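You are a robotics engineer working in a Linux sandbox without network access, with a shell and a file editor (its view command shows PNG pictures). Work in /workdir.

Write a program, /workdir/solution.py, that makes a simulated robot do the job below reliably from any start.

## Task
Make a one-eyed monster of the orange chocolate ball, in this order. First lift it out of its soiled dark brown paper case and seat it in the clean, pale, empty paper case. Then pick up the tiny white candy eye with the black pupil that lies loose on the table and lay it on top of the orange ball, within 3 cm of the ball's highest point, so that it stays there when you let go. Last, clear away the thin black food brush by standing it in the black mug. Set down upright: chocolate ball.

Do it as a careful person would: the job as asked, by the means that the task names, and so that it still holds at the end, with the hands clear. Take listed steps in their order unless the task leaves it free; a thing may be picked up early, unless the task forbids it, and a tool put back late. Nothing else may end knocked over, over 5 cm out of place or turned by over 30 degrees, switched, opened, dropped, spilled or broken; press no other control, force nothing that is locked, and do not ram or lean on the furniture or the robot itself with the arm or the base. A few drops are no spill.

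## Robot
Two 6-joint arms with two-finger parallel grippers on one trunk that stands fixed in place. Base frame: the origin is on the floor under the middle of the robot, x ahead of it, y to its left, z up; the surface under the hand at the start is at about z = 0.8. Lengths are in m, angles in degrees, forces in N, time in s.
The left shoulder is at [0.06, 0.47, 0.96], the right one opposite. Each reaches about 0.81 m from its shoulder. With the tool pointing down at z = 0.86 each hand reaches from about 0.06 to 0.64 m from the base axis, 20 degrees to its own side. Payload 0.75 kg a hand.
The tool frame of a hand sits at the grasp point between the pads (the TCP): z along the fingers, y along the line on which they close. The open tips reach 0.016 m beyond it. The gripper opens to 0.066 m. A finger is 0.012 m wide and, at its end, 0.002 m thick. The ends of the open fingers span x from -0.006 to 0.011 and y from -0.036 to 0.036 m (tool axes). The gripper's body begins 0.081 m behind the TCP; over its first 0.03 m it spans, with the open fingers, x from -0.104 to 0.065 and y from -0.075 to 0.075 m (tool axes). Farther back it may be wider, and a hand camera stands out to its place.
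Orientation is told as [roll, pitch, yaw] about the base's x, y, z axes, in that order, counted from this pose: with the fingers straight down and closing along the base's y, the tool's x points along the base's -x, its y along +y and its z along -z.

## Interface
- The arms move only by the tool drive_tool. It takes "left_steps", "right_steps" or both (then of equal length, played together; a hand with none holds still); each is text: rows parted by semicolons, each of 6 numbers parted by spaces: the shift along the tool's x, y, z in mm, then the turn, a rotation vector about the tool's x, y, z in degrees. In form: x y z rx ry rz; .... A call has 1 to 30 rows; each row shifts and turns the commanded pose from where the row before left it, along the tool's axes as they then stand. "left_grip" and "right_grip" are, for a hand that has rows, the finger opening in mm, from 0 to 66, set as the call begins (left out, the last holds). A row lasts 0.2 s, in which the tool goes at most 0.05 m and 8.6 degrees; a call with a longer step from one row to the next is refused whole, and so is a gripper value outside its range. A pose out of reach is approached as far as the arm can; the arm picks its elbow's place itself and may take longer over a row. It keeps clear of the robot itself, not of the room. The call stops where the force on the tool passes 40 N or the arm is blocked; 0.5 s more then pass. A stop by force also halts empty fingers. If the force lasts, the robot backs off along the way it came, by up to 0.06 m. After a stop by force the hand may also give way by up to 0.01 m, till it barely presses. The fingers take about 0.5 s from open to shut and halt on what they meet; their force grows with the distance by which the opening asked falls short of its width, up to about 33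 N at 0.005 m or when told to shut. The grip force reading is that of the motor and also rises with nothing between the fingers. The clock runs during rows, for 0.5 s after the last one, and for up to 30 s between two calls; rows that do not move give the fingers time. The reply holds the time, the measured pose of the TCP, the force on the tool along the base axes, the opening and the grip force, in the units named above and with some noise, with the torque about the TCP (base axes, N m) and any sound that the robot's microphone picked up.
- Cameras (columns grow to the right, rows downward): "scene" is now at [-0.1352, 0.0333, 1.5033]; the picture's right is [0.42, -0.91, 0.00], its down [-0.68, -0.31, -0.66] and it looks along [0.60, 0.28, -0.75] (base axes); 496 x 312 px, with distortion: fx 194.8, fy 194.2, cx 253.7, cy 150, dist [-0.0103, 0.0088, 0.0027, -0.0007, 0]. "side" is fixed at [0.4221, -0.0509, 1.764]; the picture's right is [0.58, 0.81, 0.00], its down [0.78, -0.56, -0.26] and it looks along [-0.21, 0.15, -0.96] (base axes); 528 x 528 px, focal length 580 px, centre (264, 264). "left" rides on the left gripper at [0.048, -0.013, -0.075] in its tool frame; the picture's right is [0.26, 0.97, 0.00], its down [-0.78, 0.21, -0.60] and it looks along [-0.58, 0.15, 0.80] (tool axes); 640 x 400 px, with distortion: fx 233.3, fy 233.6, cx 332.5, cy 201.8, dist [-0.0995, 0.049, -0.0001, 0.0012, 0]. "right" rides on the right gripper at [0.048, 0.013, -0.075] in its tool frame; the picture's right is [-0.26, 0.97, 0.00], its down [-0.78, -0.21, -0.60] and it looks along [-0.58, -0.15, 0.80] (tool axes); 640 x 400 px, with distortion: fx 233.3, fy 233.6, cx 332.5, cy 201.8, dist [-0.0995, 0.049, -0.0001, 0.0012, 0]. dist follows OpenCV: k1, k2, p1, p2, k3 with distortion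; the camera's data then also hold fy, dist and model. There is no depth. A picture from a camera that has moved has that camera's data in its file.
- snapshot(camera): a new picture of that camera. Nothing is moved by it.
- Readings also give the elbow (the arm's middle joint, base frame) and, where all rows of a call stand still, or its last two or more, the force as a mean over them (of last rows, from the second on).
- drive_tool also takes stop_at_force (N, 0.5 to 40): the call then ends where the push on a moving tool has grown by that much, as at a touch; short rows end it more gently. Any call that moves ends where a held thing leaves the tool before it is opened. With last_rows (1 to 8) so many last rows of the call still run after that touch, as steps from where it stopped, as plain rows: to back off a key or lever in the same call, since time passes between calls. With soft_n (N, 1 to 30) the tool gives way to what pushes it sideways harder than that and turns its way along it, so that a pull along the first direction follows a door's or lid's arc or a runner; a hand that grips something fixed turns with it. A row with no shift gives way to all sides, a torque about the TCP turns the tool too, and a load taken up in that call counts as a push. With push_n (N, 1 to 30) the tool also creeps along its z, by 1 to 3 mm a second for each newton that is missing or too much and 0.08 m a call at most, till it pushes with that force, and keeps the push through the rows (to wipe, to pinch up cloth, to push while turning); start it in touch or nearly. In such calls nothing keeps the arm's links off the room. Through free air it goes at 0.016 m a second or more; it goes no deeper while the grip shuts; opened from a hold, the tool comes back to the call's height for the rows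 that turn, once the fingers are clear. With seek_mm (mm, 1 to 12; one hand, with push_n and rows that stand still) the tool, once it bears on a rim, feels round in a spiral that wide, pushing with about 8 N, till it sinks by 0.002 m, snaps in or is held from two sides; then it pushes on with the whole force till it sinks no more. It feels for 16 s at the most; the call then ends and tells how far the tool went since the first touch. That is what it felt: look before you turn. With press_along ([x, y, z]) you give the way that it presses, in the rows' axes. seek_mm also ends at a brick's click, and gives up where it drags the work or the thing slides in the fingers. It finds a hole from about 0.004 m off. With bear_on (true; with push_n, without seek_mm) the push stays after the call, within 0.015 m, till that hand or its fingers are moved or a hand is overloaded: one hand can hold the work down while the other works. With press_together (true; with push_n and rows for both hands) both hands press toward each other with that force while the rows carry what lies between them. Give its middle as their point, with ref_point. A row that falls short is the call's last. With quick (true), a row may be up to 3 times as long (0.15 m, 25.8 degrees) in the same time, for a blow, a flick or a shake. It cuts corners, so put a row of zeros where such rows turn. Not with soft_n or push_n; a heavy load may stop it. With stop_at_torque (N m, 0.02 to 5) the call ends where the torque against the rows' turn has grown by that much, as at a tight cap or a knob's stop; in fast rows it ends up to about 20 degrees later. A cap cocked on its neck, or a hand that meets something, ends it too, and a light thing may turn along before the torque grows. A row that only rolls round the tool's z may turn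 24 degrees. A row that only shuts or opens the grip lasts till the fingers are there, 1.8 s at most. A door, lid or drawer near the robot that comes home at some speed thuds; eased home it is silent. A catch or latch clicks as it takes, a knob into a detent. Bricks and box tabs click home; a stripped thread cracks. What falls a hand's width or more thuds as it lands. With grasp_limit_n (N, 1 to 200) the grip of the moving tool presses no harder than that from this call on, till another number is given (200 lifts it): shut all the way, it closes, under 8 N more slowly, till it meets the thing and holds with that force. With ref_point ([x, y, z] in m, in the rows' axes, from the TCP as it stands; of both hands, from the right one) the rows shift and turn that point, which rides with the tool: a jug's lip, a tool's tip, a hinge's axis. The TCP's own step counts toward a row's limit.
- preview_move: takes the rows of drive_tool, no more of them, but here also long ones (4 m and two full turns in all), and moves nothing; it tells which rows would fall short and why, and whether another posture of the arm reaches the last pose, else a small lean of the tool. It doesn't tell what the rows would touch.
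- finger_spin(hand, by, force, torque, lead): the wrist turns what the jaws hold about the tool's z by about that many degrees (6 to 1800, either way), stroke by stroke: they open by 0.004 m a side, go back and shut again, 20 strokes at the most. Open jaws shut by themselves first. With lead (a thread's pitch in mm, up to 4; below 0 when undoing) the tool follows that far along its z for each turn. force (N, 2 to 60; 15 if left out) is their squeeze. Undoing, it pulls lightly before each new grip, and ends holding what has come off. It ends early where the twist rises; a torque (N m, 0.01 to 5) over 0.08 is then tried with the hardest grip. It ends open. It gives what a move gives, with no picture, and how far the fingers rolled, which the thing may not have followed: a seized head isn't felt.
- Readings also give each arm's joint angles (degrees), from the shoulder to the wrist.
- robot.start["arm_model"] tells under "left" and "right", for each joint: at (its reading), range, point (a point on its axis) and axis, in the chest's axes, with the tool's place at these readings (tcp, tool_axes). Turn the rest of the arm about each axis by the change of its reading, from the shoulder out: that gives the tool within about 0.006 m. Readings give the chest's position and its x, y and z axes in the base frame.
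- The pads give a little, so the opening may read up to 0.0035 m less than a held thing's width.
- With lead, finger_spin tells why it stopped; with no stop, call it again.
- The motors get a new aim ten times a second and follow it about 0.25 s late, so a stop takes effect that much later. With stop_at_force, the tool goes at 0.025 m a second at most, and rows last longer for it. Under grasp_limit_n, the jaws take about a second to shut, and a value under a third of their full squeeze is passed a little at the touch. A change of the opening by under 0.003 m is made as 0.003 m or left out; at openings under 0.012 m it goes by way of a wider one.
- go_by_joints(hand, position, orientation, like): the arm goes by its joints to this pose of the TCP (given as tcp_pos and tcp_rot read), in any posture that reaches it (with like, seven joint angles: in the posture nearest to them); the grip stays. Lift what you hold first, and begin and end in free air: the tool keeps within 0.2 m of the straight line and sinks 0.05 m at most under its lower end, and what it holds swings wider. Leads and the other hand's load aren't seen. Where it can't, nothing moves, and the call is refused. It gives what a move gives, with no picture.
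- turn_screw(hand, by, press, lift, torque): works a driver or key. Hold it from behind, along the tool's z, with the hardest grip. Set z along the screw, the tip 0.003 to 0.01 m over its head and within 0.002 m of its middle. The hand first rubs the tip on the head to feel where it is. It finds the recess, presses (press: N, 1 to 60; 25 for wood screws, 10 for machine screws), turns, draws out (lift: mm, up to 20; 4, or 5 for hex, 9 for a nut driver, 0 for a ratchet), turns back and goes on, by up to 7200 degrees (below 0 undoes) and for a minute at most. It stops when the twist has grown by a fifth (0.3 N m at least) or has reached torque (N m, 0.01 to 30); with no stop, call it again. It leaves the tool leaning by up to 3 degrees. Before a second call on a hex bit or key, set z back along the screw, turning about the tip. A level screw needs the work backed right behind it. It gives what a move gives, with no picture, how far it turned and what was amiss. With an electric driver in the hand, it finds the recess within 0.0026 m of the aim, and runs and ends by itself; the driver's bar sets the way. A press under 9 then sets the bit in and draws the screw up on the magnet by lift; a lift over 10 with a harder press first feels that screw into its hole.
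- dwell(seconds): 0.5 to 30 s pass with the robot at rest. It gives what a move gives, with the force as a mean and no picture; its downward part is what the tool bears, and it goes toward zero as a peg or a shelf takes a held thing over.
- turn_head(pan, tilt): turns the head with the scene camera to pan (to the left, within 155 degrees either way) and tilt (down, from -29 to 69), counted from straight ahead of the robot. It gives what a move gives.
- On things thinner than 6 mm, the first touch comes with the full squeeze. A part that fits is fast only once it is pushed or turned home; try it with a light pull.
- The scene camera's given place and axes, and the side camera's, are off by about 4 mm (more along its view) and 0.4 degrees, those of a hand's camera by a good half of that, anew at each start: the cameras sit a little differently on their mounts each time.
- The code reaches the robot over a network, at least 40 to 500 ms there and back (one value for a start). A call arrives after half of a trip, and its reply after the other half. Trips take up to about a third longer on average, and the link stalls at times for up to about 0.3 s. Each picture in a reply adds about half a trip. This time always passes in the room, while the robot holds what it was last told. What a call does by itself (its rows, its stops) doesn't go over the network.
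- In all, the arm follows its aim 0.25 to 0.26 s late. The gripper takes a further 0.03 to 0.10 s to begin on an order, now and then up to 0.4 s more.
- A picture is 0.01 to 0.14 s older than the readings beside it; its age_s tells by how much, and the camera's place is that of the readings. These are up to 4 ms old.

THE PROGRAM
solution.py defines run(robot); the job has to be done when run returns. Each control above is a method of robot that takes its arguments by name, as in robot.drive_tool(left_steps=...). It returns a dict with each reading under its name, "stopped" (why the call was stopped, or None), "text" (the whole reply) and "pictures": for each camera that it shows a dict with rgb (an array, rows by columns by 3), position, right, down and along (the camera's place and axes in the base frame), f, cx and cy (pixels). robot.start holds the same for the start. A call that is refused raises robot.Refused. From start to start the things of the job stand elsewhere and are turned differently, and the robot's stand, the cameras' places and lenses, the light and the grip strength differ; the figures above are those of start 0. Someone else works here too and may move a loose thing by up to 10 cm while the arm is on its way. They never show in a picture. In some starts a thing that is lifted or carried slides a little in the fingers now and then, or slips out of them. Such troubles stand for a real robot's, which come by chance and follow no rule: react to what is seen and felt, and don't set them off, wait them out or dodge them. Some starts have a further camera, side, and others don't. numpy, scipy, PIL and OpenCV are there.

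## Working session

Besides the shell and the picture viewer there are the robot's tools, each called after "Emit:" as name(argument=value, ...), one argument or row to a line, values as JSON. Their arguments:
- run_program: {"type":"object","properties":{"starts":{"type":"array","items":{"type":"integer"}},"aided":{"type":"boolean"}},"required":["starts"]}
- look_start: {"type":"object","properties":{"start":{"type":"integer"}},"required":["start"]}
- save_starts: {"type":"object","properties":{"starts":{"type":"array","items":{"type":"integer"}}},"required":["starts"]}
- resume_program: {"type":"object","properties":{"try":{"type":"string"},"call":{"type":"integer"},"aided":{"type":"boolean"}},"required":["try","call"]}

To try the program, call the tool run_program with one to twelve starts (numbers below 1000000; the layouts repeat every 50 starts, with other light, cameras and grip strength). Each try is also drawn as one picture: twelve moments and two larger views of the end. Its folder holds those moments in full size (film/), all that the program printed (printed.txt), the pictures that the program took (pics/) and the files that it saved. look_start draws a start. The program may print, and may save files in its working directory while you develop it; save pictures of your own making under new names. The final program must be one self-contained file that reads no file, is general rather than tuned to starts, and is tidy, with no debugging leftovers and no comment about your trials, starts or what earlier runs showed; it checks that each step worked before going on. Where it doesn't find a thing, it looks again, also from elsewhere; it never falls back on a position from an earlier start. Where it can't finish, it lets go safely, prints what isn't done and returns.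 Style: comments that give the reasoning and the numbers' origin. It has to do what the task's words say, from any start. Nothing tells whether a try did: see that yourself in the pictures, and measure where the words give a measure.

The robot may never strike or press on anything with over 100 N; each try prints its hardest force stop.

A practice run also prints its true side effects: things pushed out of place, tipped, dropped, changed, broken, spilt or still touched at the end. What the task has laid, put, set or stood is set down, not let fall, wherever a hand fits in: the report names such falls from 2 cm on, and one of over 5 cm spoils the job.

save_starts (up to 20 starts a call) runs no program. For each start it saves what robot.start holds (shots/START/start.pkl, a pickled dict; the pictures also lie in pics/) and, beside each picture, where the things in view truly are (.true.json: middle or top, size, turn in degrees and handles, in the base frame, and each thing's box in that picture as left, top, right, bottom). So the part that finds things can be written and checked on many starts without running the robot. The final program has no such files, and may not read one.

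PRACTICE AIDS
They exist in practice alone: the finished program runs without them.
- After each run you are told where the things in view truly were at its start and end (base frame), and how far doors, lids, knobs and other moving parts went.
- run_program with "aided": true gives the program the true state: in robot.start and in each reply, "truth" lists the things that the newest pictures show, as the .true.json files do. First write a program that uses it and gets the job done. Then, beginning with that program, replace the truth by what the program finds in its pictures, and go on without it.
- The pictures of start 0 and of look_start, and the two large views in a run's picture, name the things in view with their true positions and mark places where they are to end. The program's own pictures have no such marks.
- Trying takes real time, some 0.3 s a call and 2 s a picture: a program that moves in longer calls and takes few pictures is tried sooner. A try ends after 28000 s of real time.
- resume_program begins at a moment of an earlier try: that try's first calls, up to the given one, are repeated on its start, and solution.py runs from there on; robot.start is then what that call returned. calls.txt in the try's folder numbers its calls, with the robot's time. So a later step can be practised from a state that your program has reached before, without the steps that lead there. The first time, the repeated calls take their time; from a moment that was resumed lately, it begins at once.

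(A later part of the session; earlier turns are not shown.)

View /workdir/pics/a.png

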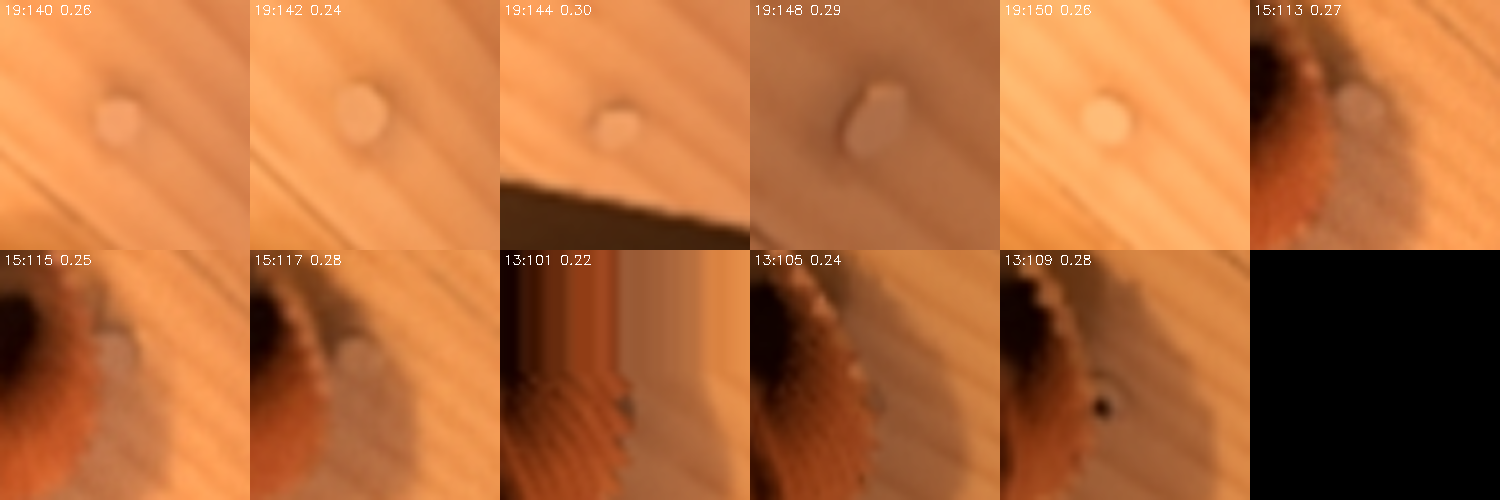

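```bash
cd /workdir; ls src; wc -l src/*.py; cat src/a_head.py src/b_const.py src/c_view.py
```

```text
a_head.py
b_const.py
c_view.py
d_arm.py
e_cal.py
f1_ball.py
f2_eye.py
f3_case.py
f4_brush.py
g_room.py
h_work.py
i_job.py
z_dev.py
   17 src/a_head.py
  100 src/b_const.py
  124 src/c_view.py
  294 src/d_arm.py
  140 src/e_cal.py
   74 src/f1_ball.py
   32 src/f2_eye.py
  134 src/f3_case.py
  102 src/f4_brush.py
  113 src/g_room.py
  266 src/h_work.py
  326 src/i_job.py
   49 src/z_dev.py
 1771 total
"""One-eyed chocolate monster: ball into the clean case, eye onto the ball, brush into the mug.

The arms' readings are off by several degrees and their joints stick, while the ball leaves
1 mm of play on either side of the open fingers. So the program first calibrates itself (each
hand camera against its fingertips, the joints against the table's pattern), then measures every
thing from close by just before it acts, and checks each step in a new picture.

Units are m, s, N and radians, unless a name or a comment says otherwise.
"""
import collections
import itertools

import cv2
import numpy as np
from scipy.ndimage import binary_closing, grey_closing, label, map_coordinates, uniform_filter1d
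from scipy.optimize import least_squares

# ---------------------------------------------------------------- sizes

TABLE = 0.8                     # height of the table top
UP = np.array([0.0, 0.0, 1.0])
BALL_R = 0.032
BALL_Z = TABLE + 0.033          # its middle, when it rests on a case's paper floor
CASE_R = 0.0385                 # middle of the pleated rim
CASE_Z = TABLE + 0.029
PLEATS = 50
EYE_H = 0.004
EYE_R = 0.0053
PUPIL_R = 0.0025
BRUSH_L = 0.153
BRUSH_Z = TABLE + 0.003         # its axis, when it lies on the table
MUG_R = 0.039
RIM_R = 0.038                   # middle of its rim
MUG_Z = TABLE + 0.095
MUG_FLOOR = TABLE + 0.007

# The part of the table in which the hands can work: x from, x to, y from, y to.
ZONE = (0.16, 0.62, -0.36, 0.50)
BACK_X, BACK_Z = 0.645, 0.96    # behind it stand the decorations, the nearest candle this high
SAFE_Z = MUG_Z + 0.02           # fingertips at this height clear all that stands in it
MOVED = 0.012                   # two looks at a thing that hasn't been moved agree within this

# The gripper in tool axes. The fingers are wedges that end in an edge 9.7 mm long and 2.2 mm
# thick. All poses below are those of TIP, the point midway between the two edges.
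TIP = np.array([0.0035, 0.0, 0.0165])
TIP_HALF = 0.0049
TIP_THICK = 0.0022
FLARE_NEAR, FLARE_FAR = 0.208, 0.354    # slopes of a wedge's sides, toward and away from the camera
FLARE_OUT, FLARE_IN = 0.406, 0.095      # slopes of its back and of its pad
FULL_OPEN = 66                          # mm


class Trouble(Exception):
    """A step did not go as planned; it can be begun anew from a fresh look."""


# ---------------------------------------------------------------- geometry

def unit(v):
    return v / np.linalg.norm(v, axis=-1, keepdims=True)


def rot(vector):
    return cv2.Rodrigues(np.asarray(vector, float))[0]


def rotvec(matrix):
    return cv2.Rodrigues(np.ascontiguousarray(matrix))[0].ravel()


def angle_about(axis, a, b):
    """The turn about a unit axis that brings a into the half plane of b."""
    return np.arctan2(axis @ np.cross(a, b), a @ b - (a @ axis) * (b @ axis))


def heading(angle):
    return np.stack([np.cos(angle), np.sin(angle), np.zeros_like(angle)], -1)


def circle(count):
    return heading(np.arange(count) * 2 * np.pi / count)


def attitude(yaw, lean):
    """Tool axes with the jaws level and the fingers leaning from straight down toward yaw."""
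    return rot(UP * yaw) @ rot([0.0, -lean, 0.0]) @ np.diag([-1.0, 1.0, -1.0])


def at_height(point, z):
    return np.array([point[0], point[1], z])


def around(point, reach):
    """The part of the zone near a point."""
    return (max(point[0] - reach, ZONE[0]), min(point[0] + reach, ZONE[1]),
            max(point[1] - reach, ZONE[2]), min(point[1] + reach, ZONE[3]))


def in_zone(points, zone):
    x, y = points[..., 0], points[..., 1]
    return (zone[0] < x) & (x < zone[1]) & (zone[2] < y) & (y < zone[3])


def apart(a, b):
    """Distance in plan; of two things with ends, the greater of the distances between them."""
    return float(np.linalg.norm((a - b)[..., :2], axis=-1).max())


def middle_of(place):
    return place.reshape(-1, 3).mean(0)


def best(options):
    """Of tuples that begin with a score, the one with the highest."""
    return max(options, key=lambda option: option[0])


# ---------------------------------------------------------------- pictures

class View:
    """A picture with the pose and the lens of its camera."""

    def __init__(self, picture):
        self.rgb = picture["rgb"].astype(np.float32)
        self.place = np.array(picture["position"], float)
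        self.axes = np.column_stack([picture["right"], picture["down"], picture["along"]])
        self.f = picture["f"]
        self.lens = np.array([[self.f, 0, picture["cx"]],
                              [0, picture.get("fy", self.f), picture["cy"]], [0, 0, 1]])
        self.dist = np.array(picture.get("dist", np.zeros(5)), float)
        self.free = np.ones(self.rgb.shape[:2], np.uint8)   # 0 where the own fingers hide the room
        self.grey = self.rgb[..., 0] + self.rgb[..., 1] + 10    # the warm light has little blue

    def pixels(self, points):
        """Where points appear; those behind the camera or far off its axis go off the picture."""
        local = (np.asarray(points) - self.place) @ self.axes
        depth = np.maximum(local[..., 2], 1e-6)
        x, y = np.clip(local[..., 0] / depth, -4, 4), np.clip(local[..., 1] / depth, -4, 4)
        k1, k2, p1, p2, k3 = self.dist
        rr = x * x + y * y
        gain = np.where(rr < 4, 1 + rr * (k1 + rr * (k2 + rr * k3)), 9.0)
        u = x * gain + 2 * p1 * x * y + p2 * (rr + 2 * x * x)
        v = y * gain + p1 * (rr + 2 * y * y) + 2 * p2 * x * y
        return np.stack([self.lens[0, 0] * u + self.lens[0, 2],
                         self.lens[1, 1] * v + self.lens[1, 2]], -1)

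    def rays(self, pixels):
        flat = cv2.undistortPointsIter(np.asarray(pixels, float).reshape(-1, 1, 2), self.lens,
                                       self.dist, None, None, (cv2.TERM_CRITERIA_COUNT, 20, 0))
        return unit(np.column_stack([flat[:, 0], np.ones(len(flat))]) @ self.axes.T)

    def on_level(self, pixels, z):
        rays = self.rays(pixels)
        return self.place + rays * (z - self.place[2]) / np.minimum(rays[:, 2:], -1e-3)

    def sample(self, image, points):
        return sample(image, self.pixels(points))

    def shows(self, points):
        pixels = self.pixels(points)
        return map_coordinates(self.free, [pixels[..., 1], pixels[..., 0]], order=0, cval=0) > 0

    def seen(self, image, points):
        """The image at those of the points that show; not a number if none does."""
        values, shown = self.sample(image, points), self.shows(points)
        return values[shown] if shown.any() else values * np.nan

    def plan(self, image, grid):
        """The image as seen from straight above on a grid of points, and where it is valid."""
        pixels = self.pixels(grid).astype(np.float32)
        return (cv2.remap(image, pixels, None, cv2.INTER_LINEAR, borderMode=cv2.BORDER_REPLICATE),
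                cv2.remap(self.free, pixels, None, cv2.INTER_NEAREST) > 0)

    def hide(self, middle, radius):
        """Blank out a ball, and 3 px round it."""
        way = middle - self.place
        first = unit(np.cross(way, self.axes[:, 1]))
        out = circle(40)[:, :2] @ [first, unit(np.cross(way, first))]
        size = np.tan(np.arcsin(radius / np.linalg.norm(way)) + 3 / self.f)
        cv2.fillPoly(self.free, [self.pixels(self.place + unit(way) + size * out).astype(np.int32)], 0)

    def wood(self, image=None):
        """The light of the bare table, which fills at least a quarter of any picture of it."""
        return np.percentile((self.grey if image is None else image)[self.free > 0], 80)

    def darkness(self, points, aside):
        """How much darker the points are than what lies to either side of them."""
        ground = np.minimum(self.sample(self.grey, points + aside), self.sample(self.grey, points - aside))
        return (1 - self.sample(self.grey, points) / ground) * self.shows(points)

    def threads(self, middle, radius):
        """The share of a level circle's light that is lost to dark lines under 6 mm wide."""
        points = middle + radius * circle(int(2 * np.pi * radius / 0.0005))
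        grey, shown = self.sample(self.grey, points), self.shows(points)
        return np.sum(shown * (1 - grey / grey_closing(grey, 13, mode="wrap"))) / max(shown.sum(), 1)


def sample(image, pixels):
    if image.ndim == 3:
        return np.stack([sample(image[..., c], pixels) for c in range(3)], -1)
    return map_coordinates(image, [pixels[..., 1], pixels[..., 0]], order=1, mode="nearest")


def level_grid(zone, z, step):
    x, y = np.meshgrid(np.arange(zone[0], zone[1], step), np.arange(zone[2], zone[3], step),
                       indexing="ij")
    return np.stack([x, y, np.full_like(x, z)], -1)


def blur(image, sigma, valid=None):
    """Gaussian mean, over the valid pixels alone if these are given."""
    if valid is None:
        return cv2.GaussianBlur(image.astype(np.float32), (0, 0), sigma)
    return blur(image * valid, sigma) / (blur(valid, sigma) + 1e-6)


def disc(radius):
    size = 2 * int(round(radius)) + 1
    return cv2.getStructuringElement(cv2.MORPH_ELLIPSE, (size, size))


def ring(radius):
    """A kernel that holds just the rim of a disc."""
    return disc(round(radius)) - np.pad(disc(round(radius) - 1), 1)


def peaks(score, least, gap):
    """Rows and columns of a score's local maxima, the highest first."""
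    found = np.argwhere((score > least) & (score == cv2.dilate(score, disc(gap))))
    return found[np.argsort(-score[tuple(found.T)])]


def half_way(profiles, starts, span):
    """For each row, the fractional index at which a step from starts to starts + span is half done."""
    part = np.take_along_axis(profiles, (starts[:, None] + np.arange(span + 1))[..., None], 1)
    step = part[:, -2:].mean(1) - part[:, :2].mean(1)
    done = np.einsum("nkc,nc->nk", part - part[:, :2].mean(1, keepdims=True), step)
    done = np.clip(done / ((step ** 2).sum(1, keepdims=True) + 1e-6), 0, 1)
    return starts + span + 0.5 - done.sum(1)
```

```bash
cd /workdir; cat src/d_arm.py src/h_work.py
```

```text
# ---------------------------------------------------------------- one arm

JOINTS = [0, 1, 3, 4, 5, 6]     # the third of the seven readings is a joint that this arm lacks
LEVERS = np.array([0.6, 0.6, 0.45, 0.2, 0.2, 0.08])     # roughly, from each joint to the tips
# A joint starts to move when its aim lies this far below or above it. The shoulder carries the
# arm, so its band shifts and widens with the wrist's reach, by SAG for each metre.
BAND = np.radians([[-0.12, 0.0, -0.8, -0.1, -0.25, -0.15], [0.12, 0.4, 0.05, 0.1, 0.2, 0.15]])
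SAG = np.radians([[0, -5.5, 0, 0, 0, 0], [0, -1.35, 0, 0, 0, 0]])
# The share of a miss that goes into a band. It is small since each move also scatters by 0.2 degrees.
LEARNING = np.array([0.1, 0.25, 0.25, 0.1, 0.2, 0.1])


def finger_corners(opening, depths):
    """For each finger, the corners of its cross sections at these depths behind the tips."""
    return np.array([[[x, side * (opening / 2 + y), -d] for d in depths
                      for x in (TIP_HALF + FLARE_NEAR * d, -TIP_HALF - FLARE_FAR * d)
                      for y in (0.0, TIP_THICK + FLARE_OUT * d)] for side in (-1, 1)])


class Chain:
    """The arm's kinematics, from the robot's own model. Its last three axes meet in the wrist."""

    def __init__(self, model, chest):
        self.limits = np.radians(model["range"])[JOINTS]
        self.points = np.array(model["point"])[JOINTS] + chest
        self.axes = unit(np.array(model["axis"])[JOINTS])
        self.tool = rot(rotvec(np.transpose(model["tool_axes"])))
        self.tcp = np.array(model["tcp"]) + chest
        # Restate the model for all joints at zero.
        self.tcp, self.tool, self.points, self.axes = self.walk(-np.radians(model["at"])[JOINTS])
        self.shoulder = self.points[1]
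        self.upper = self.points[2] - self.shoulder
        self.fore = self.points[4] - self.points[2]
        self.wrist = self.tool.T @ (self.points[4] - self.tcp)
        self.straight = angle_about(self.axes[2], self.fore, self.upper)

    def walk(self, q):
        turn, shift, points, axes = np.eye(3), np.zeros(3), [], []
        for point, axis, angle in zip(self.points, self.axes, q):
            points.append(turn @ point + shift)
            axes.append(turn @ axis)
            turn = turn @ rot(axis * angle)
            shift = points[-1] - turn @ point
        return turn @ self.tcp + shift, turn @ self.tool, np.array(points), np.array(axes)

    def pose(self, q):
        return self.walk(q)[:2]

    def jacobian(self, q):
        tcp, _, points, axes = self.walk(q)
        return np.vstack([np.cross(axes, tcp - points).T, axes.T])

    def solve(self, tcp, tool):
        """Joint angles with the elbow up and the wrist bent down, or None out of reach."""
        a = self.axes
        reach = tcp + tool @ self.wrist - self.shoulder
        upper, fore = np.linalg.norm(self.upper), np.linalg.norm(self.fore)
        bend = (reach @ reach - upper ** 2 - fore ** 2) / (2 * upper * fore)
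        if abs(bend) > 1:
            return None
        q = np.zeros(6)
        q[0] = angle_about(a[0], np.cross(a[1], UP), reach)
        q[2] = self.straight + np.arccos(bend)
        q[1] = angle_about(a[1], self.upper + rot(a[2] * q[2]) @ self.fore,
                           rot(-a[0] * q[0]) @ reach)
        rest = (rot(a[0] * q[0]) @ rot(a[1] * q[1]) @ rot(a[2] * q[2])).T @ tool @ self.tool.T
        q[4] = np.arccos(np.clip(a[3] @ rest @ a[5] * np.sign(a[3] @ a[5]), -1, 1))
        q[3] = angle_about(a[3], rot(a[4] * q[4]) @ a[5], rest @ a[5])
        q[5] = angle_about(a[5], a[4], (rot(a[3] * q[3]) @ rot(a[4] * q[4])).T @ rest @ a[4])
        return q


class Arm:
    """One arm with its camera. Joint angles here are readings; poses are calibrated ones."""

    def __init__(self, robot, side):
        self.robot, self.side = robot, side
        self.sign = 1 if side == "left" else -1
        start = robot.start
        self.chain = Chain(start["arm_model"][side], np.array(start["chest position"]))
        self.offsets = np.zeros(6)      # true joint angles less their readings
        self.tip = TIP.copy()           # the fingertips' true place on the wrist
        self.learnt = np.zeros((2, 6))  # what free moves have shown about the friction bands
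        self.take(start)
        self.aim = self.q.copy()
        self.mm = FULL_OPEN             # the opening last asked for
        self.load = np.empty((0, 3))    # points of what it holds, from the tips in tool axes
        view = View(start["pictures"][side])
        tcp, tool = self.chain.pose(self.q)
        self.lens_place = tool.T @ (view.place - tcp) - TIP     # the camera, seen from the tips
        self.lens_axes = rot(rotvec(tool.T @ view.axes))

    def take(self, reply):
        """Note a reply's readings. The TCP is read finer than the joints, so it refines them."""
        q = np.radians(reply[self.side + "_joint angles"])[JOINTS]
        roll, pitch, yaw = np.radians(reply[self.side + "_tcp_rot"])
        tool = rot(UP * yaw) @ rot([0, pitch, 0]) @ rot([roll, 0, 0]) @ attitude(0, 0)
        tcp, rough = self.chain.pose(q)
        miss = np.r_[reply[self.side + "_tcp_pos"] - tcp, rotvec(tool @ rough.T)]
        # Weights are one over the readings' steps: 0.1 mm, 0.1 degrees.
        weight = np.repeat([1e4, 573.0], 3)
        rows = np.vstack([self.chain.jacobian(q) * weight[:, None], np.eye(6) * 573.0])
        self.q = q + np.linalg.lstsq(rows, np.r_[miss * weight, np.zeros(6)], rcond=None)[0]
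        self.opening = reply[self.side + "_opening"]
        self.squeeze = reply[self.side + "_finger_force"]

    def pose(self, q=None):
        tcp, tool = self.chain.pose((self.q if q is None else q) + self.offsets)
        return tcp + tool @ self.tip, tool

    def joints(self, tip, tool):
        """Readings at which the fingertips have this pose, or None if the arm can't take it well."""
        q = self.chain.solve(tip - tool @ self.tip, tool)
        if q is None:
            return None
        q = q - self.offsets
        return q if self.leeway(q) > 0 else None

    def leeway(self, q):
        """How far the joints are from their stops and from a stretched elbow or a straight wrist.

        4 degrees are kept in hand at the stops for the friction bands; near the two singular
        postures small steps of the tool would take large ones of the joints.
        """
        limits = self.chain.limits
        return min((q - limits[:, 0]).min() - np.radians(4), (limits[:, 1] - q).min() - np.radians(4),
                   q[2] - self.chain.straight - np.radians(14), q[4] - np.radians(12))

    def bearing(self, point):
        """The yaw at which the hand points away from its shoulder."""
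        return np.arctan2(*(point - self.chain.shoulder)[1::-1])

    # ------------------------------------------------------------ motion

    def jump(self, q):
        """Go through free air by the joints. This also tells where the aim is after a stop."""
        tcp, tool = self.chain.pose(q)
        turn = tool @ attitude(0, 0).T
        angles = [np.arctan2(turn[2, 1], turn[2, 2]), -np.arcsin(turn[2, 0]),
                  np.arctan2(turn[1, 0], turn[0, 0])]
        self.take(self.robot.go_by_joints(
            hand=self.side, position=tcp.tolist(), orientation=np.degrees(angles).tolist(),
            like=np.degrees(np.insert(q, 2, 0.0)).tolist()))
        self.aim = q.copy()

    def send(self, aims, **options):
        """Play joint aims as rows of drive_tool, which allows 30 rows of 50 mm and 8.6 degrees."""
        rows, aim = [], self.aim
        tcp, tool = self.chain.pose(aim)
        for goal in aims:
            end, end_tool = self.chain.pose(goal)
            parts = int(max(np.linalg.norm(end - tcp) / 0.045,
                            np.linalg.norm(rotvec(tool.T @ end_tool)) / np.radians(7.8))) + 1
            for q in np.linspace(aim, goal, parts + 1)[1:]:
                end, end_tool = self.chain.pose(q)
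                row = np.r_[tool.T @ (end - tcp) * 1000, np.degrees(rotvec(tool.T @ end_tool))]
                rows.append((" ".join("%.4f" % value for value in row), q))
                tcp, tool = end, end_tool
            aim = goal
        for first in range(0, len(rows), 30):
            part = rows[first:first + 30]
            reply = self.robot.drive_tool(
                **{self.side + "_steps": "; ".join(text for text, _ in part)}, **options)
            self.take(reply)
            self.aim = part[-1][1].copy()
            if reply["stopped"]:
                self.aim = self.q.copy()
                raise Trouble("the %s arm was stopped: %s" % (self.side, reply["stopped"]))

    def band(self, q):
        return BAND + SAG * apart(self.chain.walk(q)[2][4], self.chain.shoulder) + self.learnt

    def follow(self, path, free=True):
        """Go along joint waypoints, one a row, with each joint's aim led by its friction band.

        With free false the hand may touch something, so nothing is learnt about the bands.
        """
        last, lead, aims = self.q, self.aim - self.q, []
        way = np.zeros(6, int)
        for q in path:
            # A step that moves the tips by under 0.5 mm isn't worth crossing a band for.
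            moving = np.abs(q - last) * LEVERS > 0.0005
            way = np.where(moving, np.sign(q - last), way).astype(int)
            lead = np.choose(way + 1, [self.band(q)[0], lead, self.band(q)[1]])
            if not aims:
                aims.append(last + lead)    # take up the slack first, so that all start together
            last = np.where(moving, q, last)
            aims.append(last + lead)
        self.send(aims + aims[-1:] * 2)     # two still rows let the joints come to rest
        if free:
            miss = np.clip(last - self.q, -np.radians(1), np.radians(1))
            self.learnt += LEARNING * miss * [way < 0, way > 0]

    def line(self, tip, tool, step):
        """Joint waypoints for a straight move of the fingertips, step apart."""
        here, now = self.pose()
        turn = rotvec(tool @ now.T)
        count = int(max(np.linalg.norm(tip - here) / step, np.linalg.norm(turn) / np.radians(6))) + 1
        path = []
        for part in np.arange(1, count + 1) / count:
            turned = rot(turn * part) @ now
            q = self.chain.solve(here + (tip - here) * part - turned @ self.tip, turned)
            if q is None or self.leeway(q - self.offsets) < -np.radians(3.5):
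                raise Trouble("the %s arm can't go straight there" % self.side)
            path.append(q - self.offsets)
        return path

    def slide(self, tip, tool=None, step=0.012, within=None, free=True):
        """Move straight; with within, correct until the fingertips are that near."""
        tool = self.pose()[1] if tool is None else tool
        self.follow(self.line(tip, tool, step), free)
        for _ in range(3 if within else 0):
            if np.linalg.norm(self.pose()[0] - tip) < within:
                break
            self.follow(self.line(tip, tool, step), free)

    def lower(self, tip, tool, past=0.012):
        """Go down to 4 mm above tip, then 2 mm at a time to past below it; True if held up before.

        With its joints on their bands' edges the hand follows such a step to 0.5 mm, so a lag of
        2 mm is a touch, of 2 to 3 N. Higher up than expected, it may be slack and has to be greater.
        """
        self.slide(tip + 0.004 * UP, tool, step=0.004, free=False)
        aim, lag = None, 0.0
        for _ in range(16):
            here, now = self.pose()
            step = min(here[2] - tip[2] + past, 0.002)
            if step < 0.0005:
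                break
            change = self.line(here - step * UP, now, 1)[-1] - self.q
            if aim is None:     # the joints that do most of the work have their slack taken up
                edges = self.q + self.band(self.q)
                aim = np.where(np.abs(change) * LEVERS < step / 2, self.aim, np.where(
                    change > 0, np.maximum(self.aim, edges[1]), np.minimum(self.aim, edges[0])))
            aim = aim + change
            self.send([aim] * 3)
            z = self.pose()[0][2]
            lag = 0.0 if here[2] - z > 0.7 * step else lag + step - max(here[2] - z, 0)
            print("# touch", 1000 * (self.pose()[0] - tip), 1000 * lag)  # DEV
            if here[2] - z < step / 2 and lag > 0.0018 + np.clip(z - tip[2] - 0.001, 0, 0.003):
                # Ease off to 1 mm: else the fingers would drag, or sink when they let go.
                self.send([aim - change * (lag - 0.001) / step] * 2)
                return True
        return False

    def rise(self, height):
        """Go straight up, slowly and without learning: the fingers may be touching something."""
        self.slide(self.pose()[0] + height * UP, step=0.006, free=False)

    def grip(self, mm, newtons=200):
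        """Set the opening, and wait until the jaws stand still."""
        self.mm = mm
        self.send([self.aim] * 4, **{self.side + "_grip": mm, "grasp_limit_n": newtons})
        for _ in range(5):
            before = self.opening
            if abs(before - mm / 1000) < 0.001:
                break
            self.send([self.aim] * 2)
            if abs(self.opening - before) < 0.0003:
                break

    # ------------------------------------------------------------ the hand camera

    def mount(self, view, q):
        tip, tool = self.pose(q)
        view.place, view.axes = tip + tool @ self.lens_place, tool @ self.lens_axes

    def look(self):
        view = View(self.robot.snapshot(camera=self.side)["pictures"][self.side])
        view.arm, view.q, view.opening = self, self.q.copy(), self.opening
        self.mount(view, self.q)
        self.mask_fingers(view)
        return view

    def mask_links(self, view):
        """Blank out the arm in the head's picture: its links are 60 mm thick, its hand 110 mm."""
        _, shoulder, elbow, _, wrist, _ = self.chain.walk(self.q + self.offsets)[2]
        tip, tool = self.pose()
        for first, last, radius in ((shoulder, elbow, 0.03), (elbow, wrist, 0.03),
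                                    (wrist, tip - 0.05 * tool[:, 2], 0.055)):
            for point in np.linspace(first, last, 14):
                view.hide(point, radius)

    def mask_fingers(self, view):
        """Blank out the fingers, as far back as the camera sees them."""
        tip, tool = self.pose(view.q)
        view.free[:] = 1
        for corners in finger_corners(view.opening, (0.0, 0.08)):
            edges = np.linspace(corners[:, None], corners[None], 9).reshape(-1, 3)
            pixels = np.clip(view.pixels(tip + edges @ tool.T), -2000, 2000)
            cv2.fillConvexPoly(view.free, cv2.convexHull(pixels.astype(np.int32)), 0)
        view.free = cv2.erode(view.free, disc(4))


# ---------------------------------------------------------------- moving, looking and holding

# Fingertip poses of the left hand (x, y, z, yaw, lean in degrees) from which its camera covers
# its half of the zone; the right hand's are mirrored. They differ enough to tell the joints'
# errors apart, and keep 65 mm above the mug, since the arm isn't calibrated yet.
SURVEY = [(0.30, 0.35, 1.00, 0, -12), (0.28, 0.15, 0.99, -20, -15), (0.35, 0.15, 1.00, 5, -6),
          (0.41, 0.21, 0.98, -20, 0), (0.42, 0.13, 0.97, -50, 25), (0.36, 0.27, 0.96, 10, 25),
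          (0.46, 0.35, 0.97, -65, 5)]
PARK = (0.30, 0.45, 1.05, 0, 0)
MIRROR_Y = 0.05     # the middle of the things

FINDERS = {"mug": find_mugs, "ball": find_balls, "clean case": find_cases, "eye": find_pupils,
           "brush": find_brushes}

# What a hand holds, and the pose and the openings (held, in m, and open, in mm) of its grasp.
Hold = collections.namedtuple("Hold", "arm name place tip tool width mm")


def posture(arm, x, y, z, yaw, lean):
    return arm.joints(np.array([x, MIRROR_Y + arm.sign * (y - MIRROR_Y), z]),
                      attitude(np.radians(arm.sign * yaw), np.radians(lean)))


class Worker:
    """Both arms and the head, with what they know of the room."""

    def __init__(self, robot):
        self.robot, self.room, self.hold, self.troubled = robot, Room(), None, False
        self.arms = [Arm(robot, "right"), Arm(robot, "left")]
        self.head_shift = np.zeros(3)       # the head camera's true place less its stated one

    # ------------------------------------------------------------ getting about

    def travel(self, arm, goal):
        """Go by the joints, 35 mm a row, with the arm raised at the shoulder no more than needed."""
        points = np.vstack([hand_points(arm.opening), arm.load])

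        def gap(q):
            return self.room.clearance(*arm.pose(q), points)

        def raised(q, height):
            tip = arm.pose(q)[0]
            return q - np.eye(6)[1] * max(height - tip[2], 0) / apart(tip, arm.chain.shoulder)

        if gap(goal) < -0.005:
            raise Trouble("there is no room for the %s hand" % arm.side)
        # Off the table, and out of a case or the mug, the only way is up.
        (tip, tool), lift = arm.pose(), [arm.q]
        while len(lift) < 16 and (gap(lift[-1]) < 0 or arm.pose(lift[-1])[0][2] < TABLE + 0.018):
            lift.append(arm.line(tip + 0.01 * len(lift) * UP, tool, 1)[-1])
        start = lift[-1]
        enough = min(0.02, gap(start), gap(goal)) - 0.002
        # A load is kept low, so that a slip is a short fall; else the way leads over anything.
        lowest = min(arm.pose(start)[0][2], arm.pose(goal)[0][2]) if self.hold else SAFE_Z
        for height in np.arange(lowest, 1.2, 0.012):
            marks = np.array([start] + [raised(q, height) for q in np.linspace(start, goal, 7)] + [goal])
            gone = np.r_[0, np.cumsum(np.abs(np.diff(marks, axis=0) * LEVERS).max(1))]
            stops = np.linspace(0, gone[-1], int(gone[-1] / 0.035) + 2)[1:]
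            path = np.column_stack([np.interp(stops, gone, joint) for joint in marks.T])
            if all(arm.leeway(q) > -np.radians(3.5) and gap(q) >= enough for q in path):
                return arm.follow(lift[1:] + list(path))
        raise Trouble("the %s arm finds no free way" % arm.side)

    def park(self, arm):
        if np.abs(posture(arm, *PARK) - arm.q).max() > np.radians(5):
            self.travel(arm, posture(arm, *PARK))

    def hover(self, arm, tip, tool):
        """Bring one hand to a pose in free air, with the other out of its way."""
        self.park(self.arms[arm is self.arms[0]])
        goal = arm.joints(tip, tool)
        if goal is None:
            raise Trouble("the %s arm doesn't reach" % arm.side)
        self.travel(arm, goal)

    # ------------------------------------------------------------ looking

    def survey(self):
        """Calibrate on a round of pictures of the table, and find the things in them."""
        room, views = self.room, []
        for arm in self.arms:
            arm.jump(posture(arm, *PARK))
        for arm in self.arms:
            own = []
            for pose in SURVEY:
                self.travel(arm, posture(arm, *pose))
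                own.append(arm.look())
            self.park(arm)
            calibrate_mount(arm, own)
            views += own
        left = calibrate_joints(self.arms, views)
        print("# cal", left)  # DEV
        self.robot.turn_head(pan=5, tilt=52)
        head = self.head_view()
        room.front, room.seat = table_front(head), "soiled case"
        for name in FINDERS:
            room.lost[name] = np.array([0.36, MIRROR_Y, TABLE])
            sights = [(*sight, view) for view in views for sight in self.find(name, view)]
            if sights:
                # What merely looks like the thing from one side isn't seen there from the others.
                _, agreed = best((sum(s[0] for s in group), group) for group in (
                    [s for s in sights if apart(middle_of(s[1]), middle_of(place)) < MOVED]
                    for _, place, _ in sights))
                for _, place, view in sorted(agreed, key=lambda sight: sight[0]):
                    self.note(name, place, view)
                print("# found", name, len(agreed), len(sights), 1000 * room.at[name].ravel())  # DEV
        shifts = [room.at[name] - place for name in ("ball", "clean case", "mug") if name in room.at
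                  for _, place in self.find(name, head, around(room.at[name], 0.03))[:1]]
        self.head_shift = np.median(shifts, 0) * [1, 1, 0] if shifts else np.zeros(3)
        print("# head", 1000 * np.array(shifts).ravel(), room.front)  # DEV

    def find(self, name, view, zone=ZONE):
        """A finder's sights, less those beyond the table's edge and those in the mug's mouth."""
        sights = []
        for score, place in FINDERS[name](view, zone):
            middle = middle_of(place)
            mouth = view.on_level(view.pixels(middle), MUG_Z)
            if middle[0] > self.room.front - 0.012 and (
                    name == "mug" or apart(mouth, self.room.at.get("mug", np.inf)) > MUG_R):
                sights.append((score, place))
        return sights

    def note(self, name, place, view):
        self.room.note(name, place)
        if name == "mug":
            self.room.handle &= handle_places(place, view)

    def head_view(self):
        view = View(self.robot.snapshot(camera="scene")["pictures"]["scene"])
        view.place += self.head_shift
        for arm in self.arms:
            arm.mask_links(view)
        return view

    def sight(self, name, view):
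        """Where a view shows a thing that may have been moved by 10 cm, or None."""
        before = self.room.at[name]
        places = [place for _, place in self.find(name, view, around(middle_of(before), 0.14))]
        if name == "eye" and not places:
            places = [place for _, place in find_pupils(view, around(before, MOVED), wary=False)]
        print("# sight", name, [1000 * (place - before).ravel() for place in places])  # DEV
        # A part of the brush doesn't always tell which end is which.
        either_way = places + [place[::-1] for place in places if name == "brush"]
        return ([place for place in either_way if apart(place, before) < MOVED] + places + [None])[0]

    def measure(self, name, view):
        """Note where a view shows a thing that should be in it. If it has moved, plans are void."""
        before, place = self.room.at[name], self.sight(name, view)
        if place is None:
            raise self.room.lose(name)
        self.note(name, place, view)
        if apart(place, before) > MOVED:
            raise Trouble("the %s has moved" % name)
        return place

    def watch_mug(self):
        """The mug is tall enough to be in a hand's way, so the head checks on it where it can."""
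        view, mug = self.head_view(), self.room.at["mug"]
        place, contrast = self.sight("mug", view), mug_contrast(view, mug)
        print("# mug contrast", contrast)  # DEV
        # In place its foot has a contrast of 0.7 or more, 40 mm off one of 0.5 or less.
        if contrast < 0.55 or (place is not None and 2 * MOVED < apart(place, mug) and not contrast > 0.7):
            self.room.note("mug", mug if place is None else place)
            raise self.room.lose("mug")

    def view_of(self, spot, distance=0.25, turns=(0, -30, 30)):
        """A picture with a spot in the band that the fingers leave free, 7 degrees off their line."""
        options = []
        for arm, lean, turn in itertools.product([self.hold.arm] if self.hold else self.arms,
                                                 (10, 25, 40), turns):
            tool = attitude(arm.bearing(spot) + np.radians(turn), np.radians(lean))
            tip = spot - tool @ (distance * np.array([-0.12, 0, 0.99]) + arm.lens_place)
            merit = self.room.merit(arm, [(tip, tool)], np.vstack([hand_points(0.066), arm.load]))
            options.append((merit - lean / 100 - abs(turn) / 500 - apart(tip, arm.pose()[0]) / 3,
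                            arm, tip, tool))
        merit, arm, tip, tool = best(options)
        if merit < -5:
            return None
        self.hover(arm, tip, tool)
        return arm.look()

    def search(self, name):
        """Look over the zone for a lost thing, outward from where it was last known to be."""
        hint = at_height(self.room.lost[name], MUG_Z if name == "mug" else TABLE)
        # The free band covers 0.12 by 0.3 m of the table; each place comes into several pictures.
        spots = level_grid(np.add(ZONE, [0.04, 0, 0.06, 0]), hint[2], 0.08)[:, ::2].reshape(-1, 3)
        for spot in [hint] + sorted(spots, key=lambda spot: apart(spot, hint)):
            view = self.view_of(spot)
            sights = self.find(name, view) if view else []
            print("# search", name, 1000 * spot, [(score, 1000 * place.ravel()) for score, place in sights])  # DEV
            if sights:
                self.note(name, sights[0][1], view)
                return True
        return False

    # ------------------------------------------------------------ holding

    def pick_up(self, arm, name, newtons, widths, load):
        """Shut the open jaws on a thing; load is its outline, from the tips in tool axes."""
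        mm = arm.mm
        arm.grip(0, newtons)
        print("# grip", name, arm.opening, arm.squeeze)  # DEV
        if not widths[0] < arm.opening < widths[1]:
            arm.grip(mm)
            arm.rise(0.045)
            raise self.room.lose(name)
        self.hold = Hold(arm, name, self.room.at.pop(name), *arm.pose(), arm.opening, mm)
        arm.load = load

    def still_held(self):
        return self.hold.arm.opening > 0.6 * self.hold.width

    def check_hold(self):
        if not self.still_held():
            raise Trouble("the %s has slipped out" % self.hold.name)

    def let_go(self, place):
        """Open the jaws, note where the thing should now be, and draw the hand back."""
        hold, arm = self.hold, self.hold.arm
        arm.grip(hold.mm)
        if arm.opening < hold.mm / 1000 - 0.0018:
            # The gripper may leave out a change of under 3 mm. A firmer grip makes the change larger.
            arm.grip(0, arm.squeeze + 8)
            arm.grip(hold.mm)
        if arm.opening < hold.mm / 1000 - 0.0018:
            raise Trouble("the fingers don't open")
        self.hold, arm.load = None, np.empty((0, 3))
        if place is not None:
            self.room.note(hold.name, place)
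        arm.rise(0.045)

    def put_back(self):
        """Set the held thing down where it was taken, or next to there if that place is taken."""
        hold, arm = self.hold, self.hold.arm
        points = np.vstack([hand_points(hold.mm / 1000), arm.load])
        points = points[(hold.tip + points @ hold.tool.T)[:, 2] > TABLE + 0.012]
        own = [name for name in self.room.on_spot(hold.place) if "case" in name and hold.name == "ball"]
        for shift in np.vstack([np.zeros(3), 0.05 * circle(8), 0.09 * circle(12)]):
            tip = hold.tip + shift
            poses = [(tip, hold.tool), (tip + 0.045 * UP, hold.tool)]
            on_table = np.min(hold.place[..., 0]) + shift[0] > self.room.front + 0.02 * shift.any()
            if on_table and self.room.merit(arm, poses, points, () if shift.any() else own) > -5:
                break
        if apart(arm.pose()[0], tip) > 0.005:
            self.hover(arm, tip + 0.045 * UP, hold.tool)
        self.check_hold()
        arm.lower(tip + 0.004 * UP, hold.tool, 0.016)    # it may have slid down in the fingers
        self.let_go(hold.place + shift)

    def recover(self):
        """After trouble: put back what is held, and get both hands clear."""
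        if self.hold:
            arm = self.hold.arm
            arm.send([arm.aim] * 3)     # time for the jaws to shut if they are empty
            if self.still_held():
                self.put_back()
            else:
                self.room.lost[self.hold.name] = arm.pose()[0]
                self.let_go(None)
        for arm in self.arms:
            if arm.pose()[0][2] < TABLE + 0.04:
                arm.rise(0.045)
            self.park(arm)
            arm.jump(posture(arm, *PARK))
```

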